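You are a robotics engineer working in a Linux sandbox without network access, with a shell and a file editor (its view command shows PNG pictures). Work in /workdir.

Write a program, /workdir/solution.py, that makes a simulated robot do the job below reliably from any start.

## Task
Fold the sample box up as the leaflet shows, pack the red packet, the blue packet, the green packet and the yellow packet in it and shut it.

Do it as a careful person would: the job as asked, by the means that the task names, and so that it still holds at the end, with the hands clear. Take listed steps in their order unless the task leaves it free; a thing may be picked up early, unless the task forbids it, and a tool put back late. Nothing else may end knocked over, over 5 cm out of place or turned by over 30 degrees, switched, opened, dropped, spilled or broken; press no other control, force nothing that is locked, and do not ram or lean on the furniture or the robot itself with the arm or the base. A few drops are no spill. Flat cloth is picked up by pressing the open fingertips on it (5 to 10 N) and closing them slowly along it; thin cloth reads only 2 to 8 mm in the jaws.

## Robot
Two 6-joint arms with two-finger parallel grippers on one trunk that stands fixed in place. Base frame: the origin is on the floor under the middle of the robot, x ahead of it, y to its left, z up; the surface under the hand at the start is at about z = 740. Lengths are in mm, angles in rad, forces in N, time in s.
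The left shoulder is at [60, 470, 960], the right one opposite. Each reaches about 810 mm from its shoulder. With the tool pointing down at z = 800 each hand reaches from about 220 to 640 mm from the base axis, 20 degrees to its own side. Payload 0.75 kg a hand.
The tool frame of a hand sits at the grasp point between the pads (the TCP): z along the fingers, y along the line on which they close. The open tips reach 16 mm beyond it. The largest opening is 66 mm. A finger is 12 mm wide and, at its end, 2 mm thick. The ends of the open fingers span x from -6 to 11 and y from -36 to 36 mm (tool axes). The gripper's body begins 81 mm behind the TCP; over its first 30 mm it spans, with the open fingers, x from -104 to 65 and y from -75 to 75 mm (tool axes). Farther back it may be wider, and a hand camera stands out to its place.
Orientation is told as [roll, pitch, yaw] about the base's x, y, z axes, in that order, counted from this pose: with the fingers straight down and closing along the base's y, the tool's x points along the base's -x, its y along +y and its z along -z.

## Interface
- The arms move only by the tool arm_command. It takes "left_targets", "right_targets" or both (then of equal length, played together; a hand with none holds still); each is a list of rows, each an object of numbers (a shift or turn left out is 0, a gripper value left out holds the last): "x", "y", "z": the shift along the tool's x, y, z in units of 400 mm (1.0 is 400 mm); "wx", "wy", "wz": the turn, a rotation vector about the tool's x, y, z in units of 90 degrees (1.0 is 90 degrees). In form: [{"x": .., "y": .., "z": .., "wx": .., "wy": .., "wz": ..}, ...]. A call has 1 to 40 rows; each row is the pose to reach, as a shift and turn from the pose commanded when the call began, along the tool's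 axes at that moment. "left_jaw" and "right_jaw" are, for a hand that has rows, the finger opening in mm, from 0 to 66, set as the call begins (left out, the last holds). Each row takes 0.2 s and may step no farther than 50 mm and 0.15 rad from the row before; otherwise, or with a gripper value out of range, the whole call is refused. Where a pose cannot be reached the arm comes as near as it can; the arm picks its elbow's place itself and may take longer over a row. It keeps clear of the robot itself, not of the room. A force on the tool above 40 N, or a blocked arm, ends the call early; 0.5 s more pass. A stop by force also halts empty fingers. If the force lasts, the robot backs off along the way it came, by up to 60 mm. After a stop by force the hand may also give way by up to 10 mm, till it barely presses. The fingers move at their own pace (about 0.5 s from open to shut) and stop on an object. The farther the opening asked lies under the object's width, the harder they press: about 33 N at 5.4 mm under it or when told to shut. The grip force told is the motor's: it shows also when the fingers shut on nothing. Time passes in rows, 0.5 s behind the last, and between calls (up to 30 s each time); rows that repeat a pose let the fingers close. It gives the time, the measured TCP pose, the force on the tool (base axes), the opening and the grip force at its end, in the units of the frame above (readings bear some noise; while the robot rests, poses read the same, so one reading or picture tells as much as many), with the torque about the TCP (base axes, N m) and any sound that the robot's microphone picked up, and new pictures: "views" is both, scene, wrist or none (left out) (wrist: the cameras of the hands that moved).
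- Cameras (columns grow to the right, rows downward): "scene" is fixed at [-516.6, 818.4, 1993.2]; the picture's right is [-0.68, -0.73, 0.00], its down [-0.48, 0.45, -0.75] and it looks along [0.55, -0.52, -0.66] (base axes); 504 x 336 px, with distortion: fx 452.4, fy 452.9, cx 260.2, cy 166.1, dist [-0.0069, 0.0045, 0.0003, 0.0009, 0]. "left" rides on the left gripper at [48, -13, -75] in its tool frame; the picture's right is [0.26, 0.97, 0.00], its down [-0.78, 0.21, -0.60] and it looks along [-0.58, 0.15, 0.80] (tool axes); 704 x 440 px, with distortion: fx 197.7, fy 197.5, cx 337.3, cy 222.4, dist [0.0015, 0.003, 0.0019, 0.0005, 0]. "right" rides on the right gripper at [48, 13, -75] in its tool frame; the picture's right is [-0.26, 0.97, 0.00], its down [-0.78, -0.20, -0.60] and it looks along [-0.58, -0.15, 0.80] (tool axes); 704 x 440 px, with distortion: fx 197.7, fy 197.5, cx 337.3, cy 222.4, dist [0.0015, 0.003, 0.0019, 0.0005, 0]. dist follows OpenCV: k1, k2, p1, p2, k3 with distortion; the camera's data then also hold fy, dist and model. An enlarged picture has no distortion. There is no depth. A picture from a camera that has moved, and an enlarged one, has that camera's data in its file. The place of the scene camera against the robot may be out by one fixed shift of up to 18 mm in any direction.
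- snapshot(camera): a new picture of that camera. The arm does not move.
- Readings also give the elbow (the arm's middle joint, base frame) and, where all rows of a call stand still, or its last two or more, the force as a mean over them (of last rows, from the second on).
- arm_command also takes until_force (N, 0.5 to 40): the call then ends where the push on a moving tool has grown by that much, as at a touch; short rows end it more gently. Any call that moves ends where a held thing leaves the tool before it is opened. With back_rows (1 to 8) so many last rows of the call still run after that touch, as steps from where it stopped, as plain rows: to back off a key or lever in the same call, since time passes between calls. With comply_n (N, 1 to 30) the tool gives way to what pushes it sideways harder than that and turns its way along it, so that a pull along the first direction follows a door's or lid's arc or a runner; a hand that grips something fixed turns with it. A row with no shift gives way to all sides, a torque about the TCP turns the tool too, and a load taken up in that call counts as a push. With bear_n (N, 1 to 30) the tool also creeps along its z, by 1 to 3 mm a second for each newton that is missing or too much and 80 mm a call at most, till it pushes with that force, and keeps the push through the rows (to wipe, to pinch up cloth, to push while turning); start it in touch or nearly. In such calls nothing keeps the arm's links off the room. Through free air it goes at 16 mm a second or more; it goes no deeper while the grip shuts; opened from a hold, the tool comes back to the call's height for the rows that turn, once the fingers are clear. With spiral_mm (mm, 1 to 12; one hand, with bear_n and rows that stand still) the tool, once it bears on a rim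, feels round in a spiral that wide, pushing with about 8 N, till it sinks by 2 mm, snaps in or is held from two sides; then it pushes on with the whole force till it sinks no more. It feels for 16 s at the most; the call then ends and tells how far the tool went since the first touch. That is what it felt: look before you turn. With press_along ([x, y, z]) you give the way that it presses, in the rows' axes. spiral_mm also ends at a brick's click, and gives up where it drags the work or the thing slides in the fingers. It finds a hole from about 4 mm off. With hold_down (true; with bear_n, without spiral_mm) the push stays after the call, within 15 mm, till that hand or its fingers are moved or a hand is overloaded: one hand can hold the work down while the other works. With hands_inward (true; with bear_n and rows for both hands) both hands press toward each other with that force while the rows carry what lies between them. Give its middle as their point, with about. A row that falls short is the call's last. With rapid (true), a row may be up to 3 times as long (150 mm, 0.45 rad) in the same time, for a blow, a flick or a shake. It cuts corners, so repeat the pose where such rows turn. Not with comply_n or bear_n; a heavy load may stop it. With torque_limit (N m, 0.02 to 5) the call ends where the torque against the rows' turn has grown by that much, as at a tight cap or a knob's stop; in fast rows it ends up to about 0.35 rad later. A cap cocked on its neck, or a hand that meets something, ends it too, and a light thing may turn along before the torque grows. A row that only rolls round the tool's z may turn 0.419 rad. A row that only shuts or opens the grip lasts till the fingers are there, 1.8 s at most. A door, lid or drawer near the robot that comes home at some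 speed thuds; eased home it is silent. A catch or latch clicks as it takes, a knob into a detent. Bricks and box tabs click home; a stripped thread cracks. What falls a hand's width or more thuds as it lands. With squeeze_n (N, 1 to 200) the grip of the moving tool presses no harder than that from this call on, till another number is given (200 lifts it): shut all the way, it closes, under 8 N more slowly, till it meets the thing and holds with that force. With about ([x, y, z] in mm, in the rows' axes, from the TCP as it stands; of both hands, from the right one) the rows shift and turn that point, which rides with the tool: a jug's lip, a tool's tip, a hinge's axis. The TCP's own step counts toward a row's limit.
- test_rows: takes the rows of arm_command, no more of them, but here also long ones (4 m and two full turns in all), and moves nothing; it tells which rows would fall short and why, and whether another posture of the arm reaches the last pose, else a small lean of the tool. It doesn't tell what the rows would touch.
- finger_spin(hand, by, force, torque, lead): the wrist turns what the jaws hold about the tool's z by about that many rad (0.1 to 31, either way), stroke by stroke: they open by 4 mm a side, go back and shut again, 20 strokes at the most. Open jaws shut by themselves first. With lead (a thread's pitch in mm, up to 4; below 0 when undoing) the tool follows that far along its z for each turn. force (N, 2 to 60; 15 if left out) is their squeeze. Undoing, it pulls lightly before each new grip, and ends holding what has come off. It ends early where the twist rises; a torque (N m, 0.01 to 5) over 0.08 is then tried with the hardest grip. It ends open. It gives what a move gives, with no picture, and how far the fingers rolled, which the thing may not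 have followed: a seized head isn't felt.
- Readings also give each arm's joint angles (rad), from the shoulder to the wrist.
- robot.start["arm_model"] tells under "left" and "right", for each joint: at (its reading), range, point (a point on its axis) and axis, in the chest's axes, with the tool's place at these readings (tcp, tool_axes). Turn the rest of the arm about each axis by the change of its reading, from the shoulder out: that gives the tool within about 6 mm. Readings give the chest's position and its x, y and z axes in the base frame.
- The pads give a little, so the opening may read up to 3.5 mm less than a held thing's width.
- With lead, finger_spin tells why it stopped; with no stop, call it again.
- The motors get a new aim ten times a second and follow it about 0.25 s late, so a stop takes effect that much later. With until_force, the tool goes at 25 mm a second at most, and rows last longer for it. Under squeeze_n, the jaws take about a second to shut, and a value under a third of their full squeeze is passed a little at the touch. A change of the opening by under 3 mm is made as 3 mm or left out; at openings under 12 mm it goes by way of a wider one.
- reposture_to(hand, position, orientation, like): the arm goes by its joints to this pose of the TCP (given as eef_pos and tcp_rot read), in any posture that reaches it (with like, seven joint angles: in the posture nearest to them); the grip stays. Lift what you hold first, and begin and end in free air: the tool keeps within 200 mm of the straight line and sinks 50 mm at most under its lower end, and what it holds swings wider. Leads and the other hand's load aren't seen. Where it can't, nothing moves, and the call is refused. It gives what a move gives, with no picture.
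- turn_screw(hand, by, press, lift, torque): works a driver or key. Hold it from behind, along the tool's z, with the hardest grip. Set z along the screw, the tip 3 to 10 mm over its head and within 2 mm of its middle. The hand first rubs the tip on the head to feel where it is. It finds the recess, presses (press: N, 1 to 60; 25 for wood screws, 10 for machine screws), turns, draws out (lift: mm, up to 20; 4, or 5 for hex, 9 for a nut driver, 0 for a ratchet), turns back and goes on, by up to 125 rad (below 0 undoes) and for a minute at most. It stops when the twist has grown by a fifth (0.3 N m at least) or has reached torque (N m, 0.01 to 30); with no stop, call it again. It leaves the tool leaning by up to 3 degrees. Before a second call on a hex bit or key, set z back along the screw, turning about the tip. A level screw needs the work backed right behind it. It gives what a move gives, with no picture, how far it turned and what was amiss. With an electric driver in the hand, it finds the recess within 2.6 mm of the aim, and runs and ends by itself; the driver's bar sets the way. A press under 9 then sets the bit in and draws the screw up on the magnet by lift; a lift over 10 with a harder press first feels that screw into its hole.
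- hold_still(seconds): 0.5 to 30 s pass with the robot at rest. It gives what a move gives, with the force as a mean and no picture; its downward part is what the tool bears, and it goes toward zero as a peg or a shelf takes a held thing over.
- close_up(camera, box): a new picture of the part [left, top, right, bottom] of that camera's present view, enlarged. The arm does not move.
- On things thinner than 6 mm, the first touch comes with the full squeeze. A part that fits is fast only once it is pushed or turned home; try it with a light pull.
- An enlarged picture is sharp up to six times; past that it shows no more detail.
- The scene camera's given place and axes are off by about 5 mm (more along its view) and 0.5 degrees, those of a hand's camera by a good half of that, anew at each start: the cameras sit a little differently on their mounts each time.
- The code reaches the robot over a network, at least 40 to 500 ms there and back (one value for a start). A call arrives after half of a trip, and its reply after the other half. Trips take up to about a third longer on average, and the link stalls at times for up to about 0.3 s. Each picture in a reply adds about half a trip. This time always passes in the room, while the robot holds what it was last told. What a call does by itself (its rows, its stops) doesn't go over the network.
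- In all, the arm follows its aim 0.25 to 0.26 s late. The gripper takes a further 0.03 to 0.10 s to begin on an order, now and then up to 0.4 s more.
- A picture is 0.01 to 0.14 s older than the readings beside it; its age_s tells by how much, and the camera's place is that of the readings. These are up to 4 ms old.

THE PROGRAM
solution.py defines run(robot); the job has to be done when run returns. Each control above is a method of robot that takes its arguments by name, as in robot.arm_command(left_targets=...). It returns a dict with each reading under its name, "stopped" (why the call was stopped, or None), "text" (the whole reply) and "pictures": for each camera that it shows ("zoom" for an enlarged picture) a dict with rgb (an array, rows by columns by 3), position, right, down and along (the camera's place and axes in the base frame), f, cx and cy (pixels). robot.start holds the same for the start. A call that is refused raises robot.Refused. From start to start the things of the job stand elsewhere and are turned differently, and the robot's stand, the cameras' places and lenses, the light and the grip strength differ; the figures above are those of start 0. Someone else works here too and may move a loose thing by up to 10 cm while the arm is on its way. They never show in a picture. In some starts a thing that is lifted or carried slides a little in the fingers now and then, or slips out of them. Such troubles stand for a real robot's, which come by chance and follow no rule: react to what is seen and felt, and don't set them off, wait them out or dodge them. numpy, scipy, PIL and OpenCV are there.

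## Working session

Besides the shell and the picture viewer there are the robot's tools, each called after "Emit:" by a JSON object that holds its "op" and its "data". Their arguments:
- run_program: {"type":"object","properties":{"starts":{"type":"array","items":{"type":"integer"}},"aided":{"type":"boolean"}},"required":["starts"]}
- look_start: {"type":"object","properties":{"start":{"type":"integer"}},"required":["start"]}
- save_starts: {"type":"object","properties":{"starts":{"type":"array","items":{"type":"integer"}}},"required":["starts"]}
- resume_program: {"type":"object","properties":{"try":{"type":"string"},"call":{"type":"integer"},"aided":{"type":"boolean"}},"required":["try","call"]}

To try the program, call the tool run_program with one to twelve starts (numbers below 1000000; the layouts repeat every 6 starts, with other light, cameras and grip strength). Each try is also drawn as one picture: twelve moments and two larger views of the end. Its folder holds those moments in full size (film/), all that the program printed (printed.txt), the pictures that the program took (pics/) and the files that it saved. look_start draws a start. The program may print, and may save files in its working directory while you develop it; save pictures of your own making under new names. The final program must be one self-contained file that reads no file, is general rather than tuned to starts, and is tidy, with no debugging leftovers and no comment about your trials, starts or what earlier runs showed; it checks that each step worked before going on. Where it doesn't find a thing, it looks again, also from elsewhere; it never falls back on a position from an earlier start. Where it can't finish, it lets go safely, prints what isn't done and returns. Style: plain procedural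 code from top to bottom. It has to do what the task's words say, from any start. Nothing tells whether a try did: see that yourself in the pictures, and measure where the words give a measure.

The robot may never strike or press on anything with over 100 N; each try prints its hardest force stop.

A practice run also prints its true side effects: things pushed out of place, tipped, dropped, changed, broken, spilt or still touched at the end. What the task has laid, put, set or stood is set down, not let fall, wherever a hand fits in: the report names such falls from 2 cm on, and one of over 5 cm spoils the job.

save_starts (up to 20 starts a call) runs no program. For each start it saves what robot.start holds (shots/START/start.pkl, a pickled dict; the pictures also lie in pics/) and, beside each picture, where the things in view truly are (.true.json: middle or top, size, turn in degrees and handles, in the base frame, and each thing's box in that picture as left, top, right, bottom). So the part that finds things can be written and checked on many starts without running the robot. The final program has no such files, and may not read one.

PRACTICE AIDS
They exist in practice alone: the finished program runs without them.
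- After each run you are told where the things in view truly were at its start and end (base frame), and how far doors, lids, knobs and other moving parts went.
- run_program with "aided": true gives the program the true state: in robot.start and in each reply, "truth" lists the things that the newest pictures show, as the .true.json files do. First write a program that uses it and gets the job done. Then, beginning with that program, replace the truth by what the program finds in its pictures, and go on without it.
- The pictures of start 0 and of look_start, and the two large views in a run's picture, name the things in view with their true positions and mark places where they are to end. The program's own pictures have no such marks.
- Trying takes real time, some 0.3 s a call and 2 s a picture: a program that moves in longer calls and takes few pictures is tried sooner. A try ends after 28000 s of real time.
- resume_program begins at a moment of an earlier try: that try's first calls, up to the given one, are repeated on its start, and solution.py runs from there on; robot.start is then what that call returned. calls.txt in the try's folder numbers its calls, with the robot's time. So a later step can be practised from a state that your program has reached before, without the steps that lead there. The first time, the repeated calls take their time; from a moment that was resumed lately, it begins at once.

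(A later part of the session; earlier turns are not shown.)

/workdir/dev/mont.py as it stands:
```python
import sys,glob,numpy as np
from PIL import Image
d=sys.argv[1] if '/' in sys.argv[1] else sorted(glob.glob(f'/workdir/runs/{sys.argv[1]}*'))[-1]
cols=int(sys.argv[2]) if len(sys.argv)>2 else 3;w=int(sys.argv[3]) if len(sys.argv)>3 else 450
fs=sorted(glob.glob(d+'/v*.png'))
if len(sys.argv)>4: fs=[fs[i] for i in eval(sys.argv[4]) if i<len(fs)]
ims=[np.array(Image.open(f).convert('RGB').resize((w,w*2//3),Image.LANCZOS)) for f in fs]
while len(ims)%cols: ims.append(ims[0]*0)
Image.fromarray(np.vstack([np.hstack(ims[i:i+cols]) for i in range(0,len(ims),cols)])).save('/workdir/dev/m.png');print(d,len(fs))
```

Emit:
{"op": "resume_program", "data": {"try": "runs/007_start11", "call": 15, "aided": true}}

```text
start 11: the program ran to its end; ended at 141 s after 32 calls; force stops 0; side effects: sample box is still touched; picture: runs/010_start11/film.png
truly, at the start (base frame, mm): sample box middle [434.0, 31.0, 741.0], turned 5.0 degrees; red packet middle [390.0, -234.0, 753.0], turned 2.0 degrees; sample box inside top [434.0, 33.0, 743.0], turned 5.0 degrees; blue packet middle [394.0, -327.0, 753.0], turned -23.0 degrees; green packet middle [519.0, -279.0, 753.0], turned 6.0 degrees; yellow packet middle [525.0, -378.0, 753.0], turned 19.0 degrees; sample box left side middle [308.0, 20.0, 741.0], turned to 0.0 degrees (shut 90.0, open 0.0); sample box left back ear middle [298.0, 126.0, 741.0], turned to 0.0 degrees (shut 90.0, open 0.0); sample box left front ear middle [317.0, -87.0, 741.0], turned to -0.0 degrees (shut 90.0, open 0.0); sample box back wall middle [424.0, 137.0, 741.0], turned to -0.0 degrees (shut 90.0, open 0.0); sample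 box front wall middle [443.0, -75.0, 741.0], turned to -0.0 degrees (shut 90.0, open 0.0); sample box wall top middle [446.0, -104.0, 741.0], turned to -0.0 degrees (shut 90.0, open 0.0); sample box inner wall middle [448.0, -131.0, 741.0], turned to -0.0 degrees (shut 90.0, open 0.0); sample box right side middle [560.0, 42.0, 741.0], turned to 0.0 degrees (shut 90.0, open 0.0); sample box left lid wing middle [299.0, 232.0, 741.0], turned to 0.0 degrees (shut 90.0, open 0.0); sample box lid middle [415.0, 239.0, 741.0], turned to 0.0 degrees (shut 90.0, open 0.0)
truly, at the end (base frame, mm): sample box middle [434.0, 30.0, 741.0], turned 5.0 degrees; red packet middle [390.0, -234.0, 753.0], turned 2.0 degrees; sample box inside top [434.0, 32.0, 743.0], turned 5.0 degrees; blue packet middle [394.0, -327.0, 753.0], turned -23.0 degrees; green packet middle [519.0, -279.0, 753.0], turned 6.0 degrees; yellow packet middle [525.0, -378.0, 753.0], turned 19.0 degrees; sample box back wall middle [425.0, 137.0, 741.0], turned to 0.0 degrees (shut 90.0, open 0.0); sample box left side middle [308.0, 19.0, 742.0], turned to 0.0 degrees (shut 90.0, open 0.0); sample box left front ear middle [318.0, -88.0, 742.0], turned to -0.0 degrees (shut 90.0, open 0.0); sample box left back ear middle [299.0, 125.0, 742.0], turned to 0.0 degrees (shut 90.0, open 0.0); sample box front wall middle [444.0, -76.0, 742.0], turned to -0.0 degrees (shut 90.0, open 0.0); sample box right back ear middle [551.0, 148.0, 742.0], turned to 0.0 degrees (shut 90.0, open 0.0); sample box lid middle [415.0, 238.0, 741.0], turned to -0.0 degrees (shut 90.0, open 0.0); sample box right side middle [560.0, 42.0, 742.0], turned to 0.0 degrees (shut 90.0, open 0.0); sample box wall top middle [446.0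, -104.0, 742.0], turned to -0.0 degrees (shut 90.0, open 0.0); sample box inner wall middle [449.0, -132.0, 742.0], turned to 0.0 degrees (shut 90.0, open 0.0)
truly, parts that move: sample box left side turns from 90 (shut) to 0 (open) degrees: 0 at the start, 0 to 0 on the way, 0 at the end; sample box left back ear turns from 90 (shut) to 0 (open) degrees: 0 at the start, 0 to 0 on the way, 0 at the end; sample box left front ear turns from 90 (shut) to 0 (open) degrees: -0 at the start, -0 to -0 on the way, -0 at the end; sample box back wall turns from 90 (shut) to 0 (open) degrees: -0 at the start, -0 to -0 on the way, 0 at the end; sample box front wall turns from 90 (shut) to 0 (open) degrees: -0 at the start, -0 to -0 on the way, -0 at the end; sample box wall top turns from 90 (shut) to 0 (open) degrees: -0 at the start, -0 to -0 on the way, -0 at the end; sample box inner wall turns from 90 (shut) to 0 (open) degrees: -0 at the start, -0 to -0 on the way, 0 at the end; sample box right side turns from 90 (shut) to 0 (open) degrees: 0 at the start, 0 to 0 on the way, 0 at the end
 [ 0.1 58.4  6.8] err [ 0.1 -1.6  2.8] F [-3.4  3.3  4.4] w 65.9
press t63 box [434.0, 30.0, 741.0] 5.0 tilt 0  | l tip [ 0.2 58.3  6.6] err [ 0.2 -1.7  2.6] F [ 1.6 -1.  11.8] w 65.9
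R above t71 box [434.0, 30.0, 741.0] 5.0 tilt 0  | r tip [-123.9  -39.7   17.6] err [ 0.5  0.2 -0.1] F [ 2.7  3.8 -3.3] w 65.9
down t72 box [434.0, 30.0, 741.0] 5.0 tilt 0  | r tip [-124.7  -40.4    7.9] err [-0.2 -0.5  0.2] F [-2.5 -1.4  5. ] w 65.9
touch t74 box [434.0, 30.0, 741.0] 5.0 tilt 0  | r tip [-122.2  -37.9    7.9] err [-5.8  2.   0.2] F [-5.8 -5.2  6.1] w 65.9
arc 8 t75 box [434.0, 30.0, 741.0] 5.0 tilt 0  | r tip [-113.8  -38.5   15.4] err [1.9 1.4 1.2] F [ 1.5  2.1 -2.8] w 65.9
arc 16 t76 box [434.0, 30.0, 741.0] 5.0 tilt 0  | r tip [-114.4  -38.8   21.1] err [0.1 1.  0.4] F [-0.2  0.1 -2.8] w 65.9
arc 25 t77 box [434.0, 30.0, 741.0] 5.0 tilt 0  | r tip [-112.7  -39.9   27.4] err [-0.5 -0.  -0.1] F [-1.   0.4 -3. ] w 65.9
arc 35 t79 box [434.0, 30.0, 741.0] 5.0 tilt 0  | r tip [-106.9  -39.8   33.2] err [-0.5  0.1 -0.2] F [-0.6 -0.2 -2.9] w 65.9
arc 50 t80 box [434.0, 30.0, 741.0] 5.0 tilt 0  | r tip [-97.  -40.2  39.9] err [-0.4 -0.4  0.5] F [-1.8 -1.4 -0.8] w 65.9
arc 65 t81 box [434.0, 30.0, 741.0] 5.0 tilt 0  | r tip [-86.9 -39.8  42.3] err [-0.6  0.   0.2] F [-3.5 -3.7  1.7] w 65.9
arc 80 t82 box [434.0, 30.0, 741.0] 5.0 tilt 0  | r tip [-77.8 -40.   44.7] err [-0.8 -0.2 -0.4] F [-2.7 -3.3  1.7] w 65.9
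arc 95 t84 box [434.0, 30.0, 741.0] 5.0 tilt 0  | r tip [-67.7 -39.9  45.1] err [-0.6 -0.1 -0.5] F [-3.7 -4.4  2.1] w 65.9
release t86 box [434.0, 30.0, 741.0] 5.0 tilt 0  | r tip [-96.8 -40.5  42.2] err [ 0.6 -0.6 -0.5] F [ 3.8  3.8 -3. ] w 65.9
5s t92 box [434.0, 30.0, 741.0] 5.0 tilt 0 
arc 80 t93 box [434.0, 30.0, 741.0] 5.0 tilt 0  | r tip [-78.  -40.4  44.7] err [-1.  -0.6 -0.5] F [-4.6 -3.   0.8] w 65.9
arc 95 t95 box [434.0, 30.0, 741.0] 5.0 tilt 0  | r tip [-68.2 -39.1  45.4] err [-1.1  0.7 -0.1] F [-4.5 -4.   1.5] w 65.9
arc 110 t96 box [434.0, 30.0, 741.0] 5.0 tilt 0  | r tip [-58.4 -39.2  44. ] err [-1.1  0.6  0.6] F [-4.4 -4.2  2. ] w 65.9
arc 125 t97 box [434.0, 30.0, 741.0] 5.0 tilt 0  | r tip [-49.1 -39.2  39.6] err [-0.8  0.7  0.8] F [-4.1 -3.3  0.5] w 65.9
release t100 box [434.0, 30.0, 741.0] 5.0 tilt 0  | r tip [-97.  -40.7  41.8] err [ 0.5 -0.9 -0.9] F [ 3.1  3.8 -3.5] w 65.9
10s t110 box [434.0, 30.0, 741.0] 5.0 tilt 0 
40s t141 box [434.0, 30.0, 741.0] 5.0 tilt 0  | l tip [-0.1 58.3  6.7] err [-0.1 -1.7  2.7] F [-0.6 -0.1 10.8] w 65.9
```

```bash
cd /workdir && cut -c1-200 runs/010_start11/printed.txt | head -12; python3 dev/mont.py 010
```

```text
L t62 box [434.0, 31.0, 741.0] 5.0 tilt 0  | l tip [ 0.1 58.4  6.8] err [ 0.1 -1.6  2.8] F [-3.4  3.3  4.4] w 65.9
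press t63 box [434.0, 30.0, 741.0] 5.0 tilt 0  | l tip [ 0.2 58.3  6.6] err [ 0.2 -1.7  2.6] F [ 1.6 -1.  11.8] w 65.9
R above t71 box [434.0, 30.0, 741.0] 5.0 tilt 0  | r tip [-123.9  -39.7   17.6] err [ 0.5  0.2 -0.1] F [ 2.7  3.8 -3.3] w 65.9
down t72 box [434.0, 30.0, 741.0] 5.0 tilt 0  | r tip [-124.7  -40.4    7.9] err [-0.2 -0.5  0.2] F [-2.5 -1.4  5. ] w 65.9
touch t74 box [434.0, 30.0, 741.0] 5.0 tilt 0  | r tip [-122.2  -37.9    7.9] err [-5.8  2.   0.2] F [-5.8 -5.2  6.1] w 65.9
arc 8 t75 box [434.0, 30.0, 741.0] 5.0 tilt 0  | r tip [-113.8  -38.5   15.4] err [1.9 1.4 1.2] F [ 1.5  2.1 -2.8] w 65.9
arc 16 t76 box [434.0, 30.0, 741.0] 5.0 tilt 0  | r tip [-114.4  -38.8   21.1] err [0.1 1.  0.4] F [-0.2  0.1 -2.8] w 65.9
arc 25 t77 box [434.0, 30.0, 741.0] 5.0 tilt 0  | r tip [-112.7  -39.9   27.4] err [-0.5 -0.  -0.1] F [-1.   0.4 -3. ] w 65.9
arc 35 t79 box [434.0, 30.0, 741.0] 5.0 tilt 0  | r tip [-106.9  -39.8   33.2] err [-0.5  0.1 -0.2] F [-0.6 -0.2 -2.9] w 65.9
arc 50 t80 box [434.0, 30.0, 741.0] 5.0 tilt 0  | r tip [-97.  -40.2  39.9] err [-0.4 -0.4  0.5] F [-1.8 -1.4 -0.8] w 65.9
arc 65 t81 box [434.0, 30.0, 741.0] 5.0 tilt 0  | r tip [-86.9 -39.8  42.3] err [-0.6  0.   0.2] F [-3.5 -3.7  1.7] w 65.9
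arc 80 t82 box [434.0, 30.0, 741.0] 5.0 tilt 0  | r tip [-77.8 -40.   44.7] err [-0.8 -0.2 -0.4] F [-2.7 -3.3  1.7] w 65.9
/workdir/runs/010_start11 5
```

View /workdir/dev/m.png

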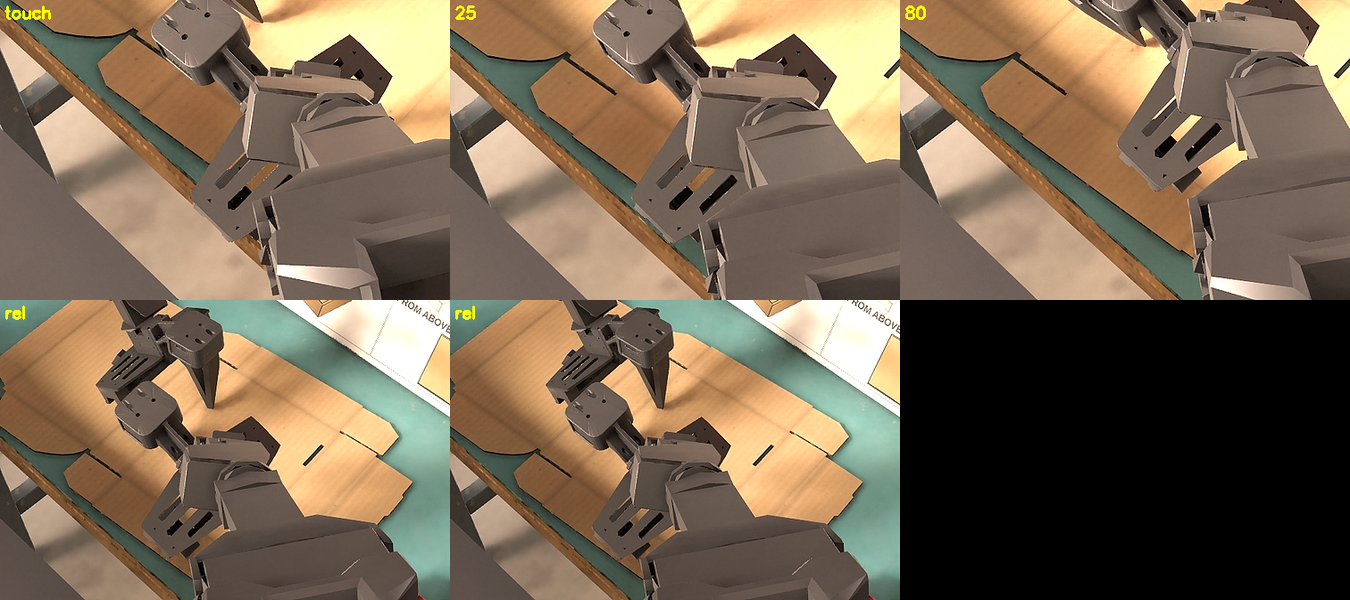

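```bash
cd /workdir; ls -la . dev runs; cat solution.py
```

```text
.:
total 36
drwxr-xr-x  7 agent agent 4096 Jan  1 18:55 .
drwxr-xr-x 22 root  root  4096 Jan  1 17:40 ..
drwxr-xr-x  3 agent agent 4096 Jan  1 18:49 dev
drwxr-xr-x  2 agent agent 4096 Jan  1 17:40 pics
drwxr-xr-x 13 agent agent 4096 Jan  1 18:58 runs
drwxr-xr-x 14 agent agent 4096 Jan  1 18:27 shots
-rw-r--r--  1 agent agent 1329 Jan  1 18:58 solution.py
drwxr-xr-x  3 agent agent 4096 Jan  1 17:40 start0

dev:
total 6556
drwxr-xr-x 3 agent agent    4096 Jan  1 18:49 .
drwxr-xr-x 7 agent agent    4096 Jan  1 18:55 ..
drwxr-xr-x 2 agent agent    4096 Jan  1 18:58 __pycache__
-rw-r--r-- 1 agent agent    1980 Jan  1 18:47 ak.py
-rw-r--r-- 1 agent agent    1754 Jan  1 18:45 an1.py
-rw-r--r-- 1 agent agent    1559 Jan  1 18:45 an2.py
-rw-r--r-- 1 agent agent    1140 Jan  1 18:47 an3.py
-rw-r--r-- 1 agent agent    1331 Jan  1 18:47 an4.py
-rw-r--r-- 1 agent agent   10874 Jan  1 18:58 ctl.py
-rw-r--r-- 1 agent agent    1889 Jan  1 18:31 e1.py
-rw-r--r-- 1 agent agent     361 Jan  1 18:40 e2.py
-rw-r--r-- 1 agent agent    1473 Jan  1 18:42 e3.py
-rw-r--r-- 1 agent agent  149259 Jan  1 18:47 fits.pkl
-rw-r--r-- 1 agent agent     768 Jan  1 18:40 kin.py
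-rw-r--r-- 1 agent agent    3292 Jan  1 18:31 lib0.py
-rw-r--r-- 1 agent agent 1024266 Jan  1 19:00 m.png
-rw-r--r-- 1 agent agent  396871 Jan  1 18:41 m2.png
-rw-r--r-- 1 agent agent     609 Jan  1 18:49 mont.py
-rw-r--r-- 1 agent agent     954 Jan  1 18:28 montage.py
-rw-r--r-- 1 agent agent 5049128 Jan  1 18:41 rect.npy
-rw-r--r-- 1 agent agent    1366 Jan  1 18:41 rect.py
-rw-r--r-- 1 agent agent    6893 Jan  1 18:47 vis.py

runs:
total 52
drwxr-xr-x 13 agent agent 4096 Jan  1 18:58 .
drwxr-xr-x  7 agent agent 4096 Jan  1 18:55 ..
drwxr-xr-x  3 agent agent 4096 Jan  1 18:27 002_start1
drwxr-xr-x  4 agent agent 4096 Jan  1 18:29 003_start1
drwxr-xr-x  4 agent agent 4096 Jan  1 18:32 004_start1
drwxr-xr-x  4 agent agent 4096 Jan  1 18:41 005_start2
drwxr-xr-x  4 agent agent 4096 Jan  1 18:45 006_start1
drwxr-xr-x  4 agent agent 4096 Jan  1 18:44 006_start2
drwxr-xr-x  4 agent agent 4096 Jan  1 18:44 006_start3
drwxr-xr-x  4 agent agent 4096 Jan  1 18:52 007_start11
drwxr-xr-x  3 agent agent 4096 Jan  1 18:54 008_start11
drwxr-xr-x  3 agent agent 4096 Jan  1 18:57 009_start11
drwxr-xr-x  4 agent agent 4096 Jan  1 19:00 010_start11
import sys; sys.path.insert(0,'/workdir/dev')
from ctl import *
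def run(robot):
    restore(robot,'/workdir/runs/007_start11/ck_cal.pkl')
    H=lambda z:bt((0,60,z),(0,-0.5,-1),(1,0,0))
    go(left=H(40),free=True,hold=1);go(left=H(4),step=8,hold=1);rep('L','left')
    press('left',(0,0,-6));rep('press','left')
    P=lambda x,z:finger((x,-40,z),(0.2,0.45,-1),(-1,0,0),1)
    go(right=P(-157,60),free=True);go(right=P(-157,10),step=15,free=True);settle('right');rep('R above','right')
    go(right=P(-157,0),step=5,hold=1);rep('down','right')
    go(right=P(-149,0),step=3,hold=1);rep('touch','right');shot('touch',(-130,0,10),110)
    for th in(8,16,25,35,50,65,80,95):
        r=np.interp(th,[0,25,65],[47,47,38]);t=np.radians(th)
        go(right=P(-101.5-r*np.cos(t)-1.5*np.sin(t),r*np.sin(t)),step=4);rep(f'arc {th}','right')
        if th in(25,80): shot(th,(-110,0,20),110)
    go(right=P(-130,35),step=6);rep('release','right');shot('rel')
    note(robot.hold_still(seconds=5));rep('5s')
    for th in(80,95,110,125):
        r=38;t=np.radians(th)
        go(right=P(-101.5-r*np.cos(t)-1.5*np.sin(t),r*np.sin(t)),step=4);rep(f'arc {th}','right')
    go(right=P(-130,35),step=6);rep('release','right');shot('rel')
    note(robot.hold_still(seconds=10));rep('10s')
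    note(robot.hold_still(seconds=30));rep('40s','left')
```

```bash
cd /workdir; cat dev/ak.py; cat dev/vis.py
```

```text
import numpy as np
from scipy.spatial.transform import Rotation as Rot
SH={'left':np.array([60,470,960.]),'right':np.array([60,-470,960.])}; SG={'left':-1,'right':1}
UP=np.array([59.6,0,300.]); FORE=300.; HAND=199.75
LO=np.array([-3.054,-1.815,0.035,-3.054,-1.8326,-3.054]);HI=np.array([3.054,1.2217,3.107,3.054,2.199,3.054])
def rz(a): c,s=np.cos(a),np.sin(a); return np.array([[c,-s,0],[s,c,0],[0,0,1]])
def ry(a): c,s=np.cos(a),np.sin(a); return np.array([[c,0,s],[0,1,0],[-s,0,c]])
def rx(a): c,s=np.cos(a),np.sin(a); return np.array([[1,0,0],[0,c,-s],[0,s,c]])
def frames(h,q):
    s=SG[h];R1=rz(s*q[0]);R2=R1@ry(q[1]);e=SH[h]+R2@UP;R3=R2@ry(q[2]);w=e+R3[:,2]*FORE;R4=R3@rz(s*q[3]);R5=R4@ry(q[4]);R6=R5@rz(s*q[5])
    p=w+R6[:,2]*HAND
    M=np.eye(4);M[:3,:3]=R6;M[:3,3]=p
    ax=np.array([s*R1[:,2],R1[:,1],R2[:,1],s*R3[:,2],R4[:,1],s*R5[:,2]]);pt=np.array([SH[h],SH[h],e,w,w,w])
    return M,ax,pt
def fk(h,q): return frames(h,q)[0]
def jac(h,q):
    M,ax,pt=frames(h,q); return np.vstack([np.cross(ax,M[:3,3]-pt).T,ax.T])
def ik(h,M,near=None):
    s=SG[h];w=M[:3,3]-HAND*M[:3,2]-SH[h];t=np.arctan2(w[1],w[0]);r=np.hypot(w[0],w[1]);a=np.linalg.norm(UP);be=np.arctan2(UP[0],UP[2])
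    c=(r*r+w[2]**2-a*a-FORE**2)/(2*a*FORE)
    if c>1: return None
    e=np.arccos(c);q2=np.arctan2(r,w[2])-np.arctan2(FORE*np.sin(e),a+FORE*c)-be;q3=e+be
    W=(rz(t)@ry(q2+q3)).T@M[:3,:3]
    b=np.arccos(np.clip(W[2,2],-1,1));al=np.arctan2(W[1,2],W[0,2]);ga=np.arctan2(W[2,1],-W[2,0])
    wrap=lambda x:(x+np.pi)%(2*np.pi)-np.pi
    sol=[np.array([s*t,q2,q3,s*al,b,s*ga]),np.array([s*t,q2,q3,s*wrap(al+np.pi),-b,s*wrap(ga+np.pi)])]
    if near is None: return min(sol,key=lambda q:abs(q[3]))
    return min(sol,key=lambda q:np.abs(q-near).sum())
def grav(h,q):
    M,ax,pt=frames(h,q)
    coms=[(0.6*pt[2]+0.4*pt[1],0.8,2),(0.5*(pt[2]+pt[3]),0.75,3),(pt[3]+M[:3,2]*90,0.8,6)]
    return np.array([sum(np.cross(c-pt[j],[0,0,-9.81*m])@ax[j]/1000 for c,m,n in coms if j<n) for j in range(6)])
import numpy as np, cv2
from scipy.spatial.transform import Rotation as Rot
from ak import rz
TABLE=740.; HALF=1.5
def mirror(pts): return [(-x,y) for x,y in pts][::-1]
def both(pts): return pts+mirror(pts)
PANELS={'base':(None,(0,0),(1,0),both([(101.5,-81.5),(101.5,81.5)])),
 'front':('base',(0,-81.5),(-1,0),both([(103,-131.5),(103,-81.5)])),
 'top':('front',(0,-131.5),(-1,0),both([(99,-138),(99,-131.5)])),
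 'inner':('top',(0,-138),(-1,0),both([(96,-187.5),(98.7,-138)])),
 'back':('base',(0,81.5),(1,0),both([(101.5,81.5),(101.5,132)])),
 'lid':('back',(0,132),(1,0),both([(97,132),(97,284.5)])),
 'tuck':('lid',(0,284.5),(1,0),both([(91.7,284.5),(80.3,326)]))}
for s,n in((1,'+'),(-1,'-')):
    f=(lambda p:p) if s>0 else mirror
    PANELS['side'+n]=('base',(s*101.5,0),(0,-s),f([(101.5,-79),(151.7,-79),(151.7,79),(101.5,79)]))
    PANELS['fear'+n]=('side'+n,(0,-78.5),(-1,0),f([(104.7,-139),(139.5,-139),(149.5,-119.3),(149.5,-78.5),(104.7,-78.5)]))
    PANELS['bear'+n]=('side'+n,(0,78.5),(1,0),f([(104.7,78.5),(149.5,78.5),(149.5,115.8),(139.3,135.5),(104.7,135.5)]))
    PANELS['wing'+n]=('lid',(s*97,0),(0,-s),f([(97,138),(105.7,139.7),(113.3,144.7),(122,154.4),(131.2,168.3),(139,184.2),(139,261.3),(97,277.8)]))
NAMES=list(PANELS); FOLDS=NAMES[1:]
def chain(n): return [] if n=='base' else chain(PANELS[n][0])+[n]
def T(R,p):
    M=np.eye(4);M[:3,:3]=R;M[:3,3]=p;return M
def turn(axis,angle,about):
    R=Rot.from_rotvec(np.asarray(axis,float)*angle).as_matrix();return T(R,about-R@about)
def boxframe(pose): return T(rz(pose[2]),[pose[0],pose[1],TABLE+HALF])
def panel_frames(pose,ang):
    F={'base':boxframe(pose)}
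    for n in FOLDS:
        par,pv,ax,_=PANELS[n];F[n]=F[par]@turn([*ax,0],np.radians(ang.get(n,0)),np.array([*pv,0.]))
    return F
def cut_edges():
    E=[]
    def inside(p,n): return cv2.pointPolygonTest(np.float32(PANELS[n][3]),(float(p[0]),float(p[1])),False)>=0
    for n in NAMES:
        P=np.array(PANELS[n][3],float)
        for a,b in zip(P,np.roll(P,-1,0)):
            L=np.linalg.norm(b-a);t=(b-a)/L;out=np.array([t[1],-t[0]]);k=max(1,int(L/4))
            for f in (np.arange(k)+.5)/k:
                p=a+(b-a)*f
                if n=='inner' and p[1]<-187 and 37<abs(p[0])<76:
                    if not 41<abs(p[0])<71: continue
                    p=p+[0,-3.2]
                nb=[m for m in NAMES if m!=n and inside(p+out*0.8,m)]
                E.append((NAMES.index(n),*p,*out,NAMES.index(nb[0]) if nb else -1))
    for s in(1,-1):
        for x in np.arange(41,72,4.): E+= [(0,s*x,-73.4,0,-1,-1),(0,s*x,-77.7,0,1,-1)]
        E+=[(0,s*37.5,-75.5,s,0,-1),(0,s*74.2,-75.5,-s,0,-1)]
    return np.array(E)
EDGES=cut_edges()
def cam_of(p): return T(np.column_stack([p['right'],p['down'],p['along']]),p['position'])
def ortho(M):
    M=M.copy();M[:3,:3]=Rot.from_matrix(M[:3,:3]).as_matrix();return M
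def project(p,C,X):
    Y=(X-C[:3,3])@C[:3,:3];z=np.maximum(Y[...,2],1e-3);x=Y[...,0]/z;y=Y[...,1]/z
    if 'dist' in p:
        k1,k2,p1,p2,k3=p['dist'];r=np.minimum(x*x+y*y,9);g=1+r*(k1+r*(k2+r*k3))
        x,y=x*g+2*p1*x*y+p2*(r+2*x*x),y*g+p1*(r+2*y*y)+2*p2*x*y
    return np.stack([p['cx']+p['f']*x,p['cy']+p.get('fy',p['f'])*y],-1),Y
def hidden(F,eye,X,own):
    hid=np.zeros(len(X),bool)
    for i,n in enumerate(NAMES):
        I=np.linalg.inv(F[n]);e=I[:3,:3]@eye+I[:3,3];Y=X@I[:3,:3].T+I[:3,3]
        lv=np.sign(e[2])*HALF
        t=(e[2]-lv)/(e[2]-Y[:,2]+1e-9);Q=e[:2]+t[:,None]*(Y[:,:2]-e[:2])
        P=np.array(PANELS[n][3],float);D=np.roll(P,-1,0)-P;N=np.column_stack([D[:,1],-D[:,0]])/np.linalg.norm(D,axis=1)[:,None]
        ins=(((Q[:,None]-P)*N).sum(-1)<1.0).all(1)
        hid|=ins&(t>0)&((Y[:,2]-lv)*np.sign(e[2])<-1.0)&(own!=i)
    return hid
def edge_points(F,eye):
    k=EDGES[:,0].astype(int);M=np.array([F[n] for n in NAMES])[k]
    side=np.sign(((eye-M[:,:3,3])*M[:,:3,2]).sum(1))
    X=np.einsum('nij,nj->ni',M[:,:3,:3],np.column_stack([EDGES[:,1:3],side*HALF]))+M[:,:3,3]
    O=np.einsum('nij,nj->ni',M[:,:3,:2],EDGES[:,3:5])
    return k,X,O,M[:,:3,2]
def features(p):
    if 'feat' not in p:
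        im=cv2.GaussianBlur(p['rgb'].astype(np.float32),(0,0),0.7)
        sm=cv2.GaussianBlur(im,(0,0),1.0)
        p['feat']=np.dstack([im[...,0],(sm[...,0]-sm[...,1])/(sm[...,0]+sm[...,1]+8),(sm[...,0]-sm[...,2])/(sm[...,0]+sm[...,2]+8)])
    return p['feat']
def draw(p,C,pose,ang,scale=1,extra=None):
    im=cv2.resize(p['rgb'],None,fx=scale,fy=scale,interpolation=cv2.INTER_CUBIC)
    F=panel_frames(pose,ang);k,X,O,Nn=edge_points(F,C[:3,3]);v=~hidden(F,C[:3,3],X,k);u,Y=project(p,C,X)
    for a,ok,z,cr in zip(u,v,Y[:,2],EDGES[:,5]):
        if ok and z>10 and abs(a).max()<3000: cv2.circle(im,tuple(int(x) for x in (a+.5)*scale),1,(255,255,0) if cr<0 else (0,255,255),-1)
    if extra is not None:
        for a in extra: cv2.circle(im,tuple(int(x) for x in (a+.5)*scale),1,(255,0,255),-1)
    return im
def match(p,C,F,reach,strict):
    k,X,O,Nn=edge_points(F,C[:3,3]);u,Y=project(p,C,X);Tn=np.cross(Nn,O)
    t=project(p,C,X+Tn)[0]-u;n=np.column_stack([t[:,1],-t[:,0]]);n/=np.linalg.norm(n,axis=1)[:,None]+1e-9
    n*=np.sign(((project(p,C,X+O)[0]-u)*n).sum(1))[:,None]
    H,W=p['rgb'].shape[:2]
    ok=(Y[:,2]>25)&(u[:,0]>4)&(u[:,0]<W-5)&(u[:,1]>4)&(u[:,1]<H-5)&(EDGES[:,5]<0)
    ok[ok]=~hidden(F,C[:3,3],X[ok],k[ok])
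    k,X,u,n=k[ok],X[ok],u[ok],n[ok]
    if not len(k): return k,X,u,n
    s=np.arange(-reach-5,reach+5.1,1.0);G=(u[:,None]+s[None,:,None]*n[:,None]).astype(np.float32)
    P=cv2.remap(features(p),G[...,0],G[...,1],cv2.INTER_LINEAR,borderMode=cv2.BORDER_REPLICATE)
    R=P[...,0];g=np.zeros_like(R);g[:,1:-1]=R[:,:-2]-R[:,2:]
    c=slice(5,-5);card=(P[:,2:-8,1]>0.06)&(P[:,2:-8,2]>0.17);teal=np.minimum(P[:,8:-2,1],P[:,10:,1])<-0.04
    peak=(g[:,c]>=g[:,4:-6])&(g[:,c]>g[:,6:-4])&(g[:,c]>0.12*R[:,3:-7])&card
    if strict: peak&=teal
    cost=np.where(peak,np.abs(s[c]),1e9);j=cost.argmin(1);good=cost.min(1)<1e8;j+=5;i=np.arange(len(j))
    a,b,d=g[i,j-1],g[i,j],g[i,j+1];off=s[j]+0.5*(a-d)/np.minimum(a-2*b+d,-1e-6)
    return k[good],X[good],(u+off[:,None]*n)[good],n[good]
def fit_cam(p,C,pose,ang,sched):
    F=panel_frames(pose,ang);C0=C.copy();x=np.zeros(6);W0=np.diag(1/np.array([12.]*3+[0.07]*3)**2)
    for reach,strict in sched:
        k,X,U,n=match(p,C,F,reach,strict)
        if len(k)<10: return C,0,9,None,U
        for it in range(4):
            u,Y=project(p,C,X);r=((u-U)*n).sum(1)
            gc=np.column_stack([n[:,0],n[:,1],-(n[:,0]*Y[:,0]+n[:,1]*Y[:,1])/Y[:,2]])*(p['f']/Y[:,2])[:,None];gw=gc@C[:3,:3].T
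            J=np.column_stack([-gw,-np.cross(X-C[:3,3],gw)])
            sc=max(reach/3/(1+it*.5),0.5);w=1/(1+(r/sc)**2)**2/sc**2
            Hh=J.T@(J*w[:,None])+W0;dx=-np.linalg.solve(Hh,J.T@(w*r)+W0@x);x+=dx
            C=T(Rot.from_rotvec(x[3:]).as_matrix()@C0[:3,:3],C0[:3,3]+x[:3])
    inl=np.abs(r)<1.0
    return C,inl.sum(),inl.mean(),Hh,U[inl]
```

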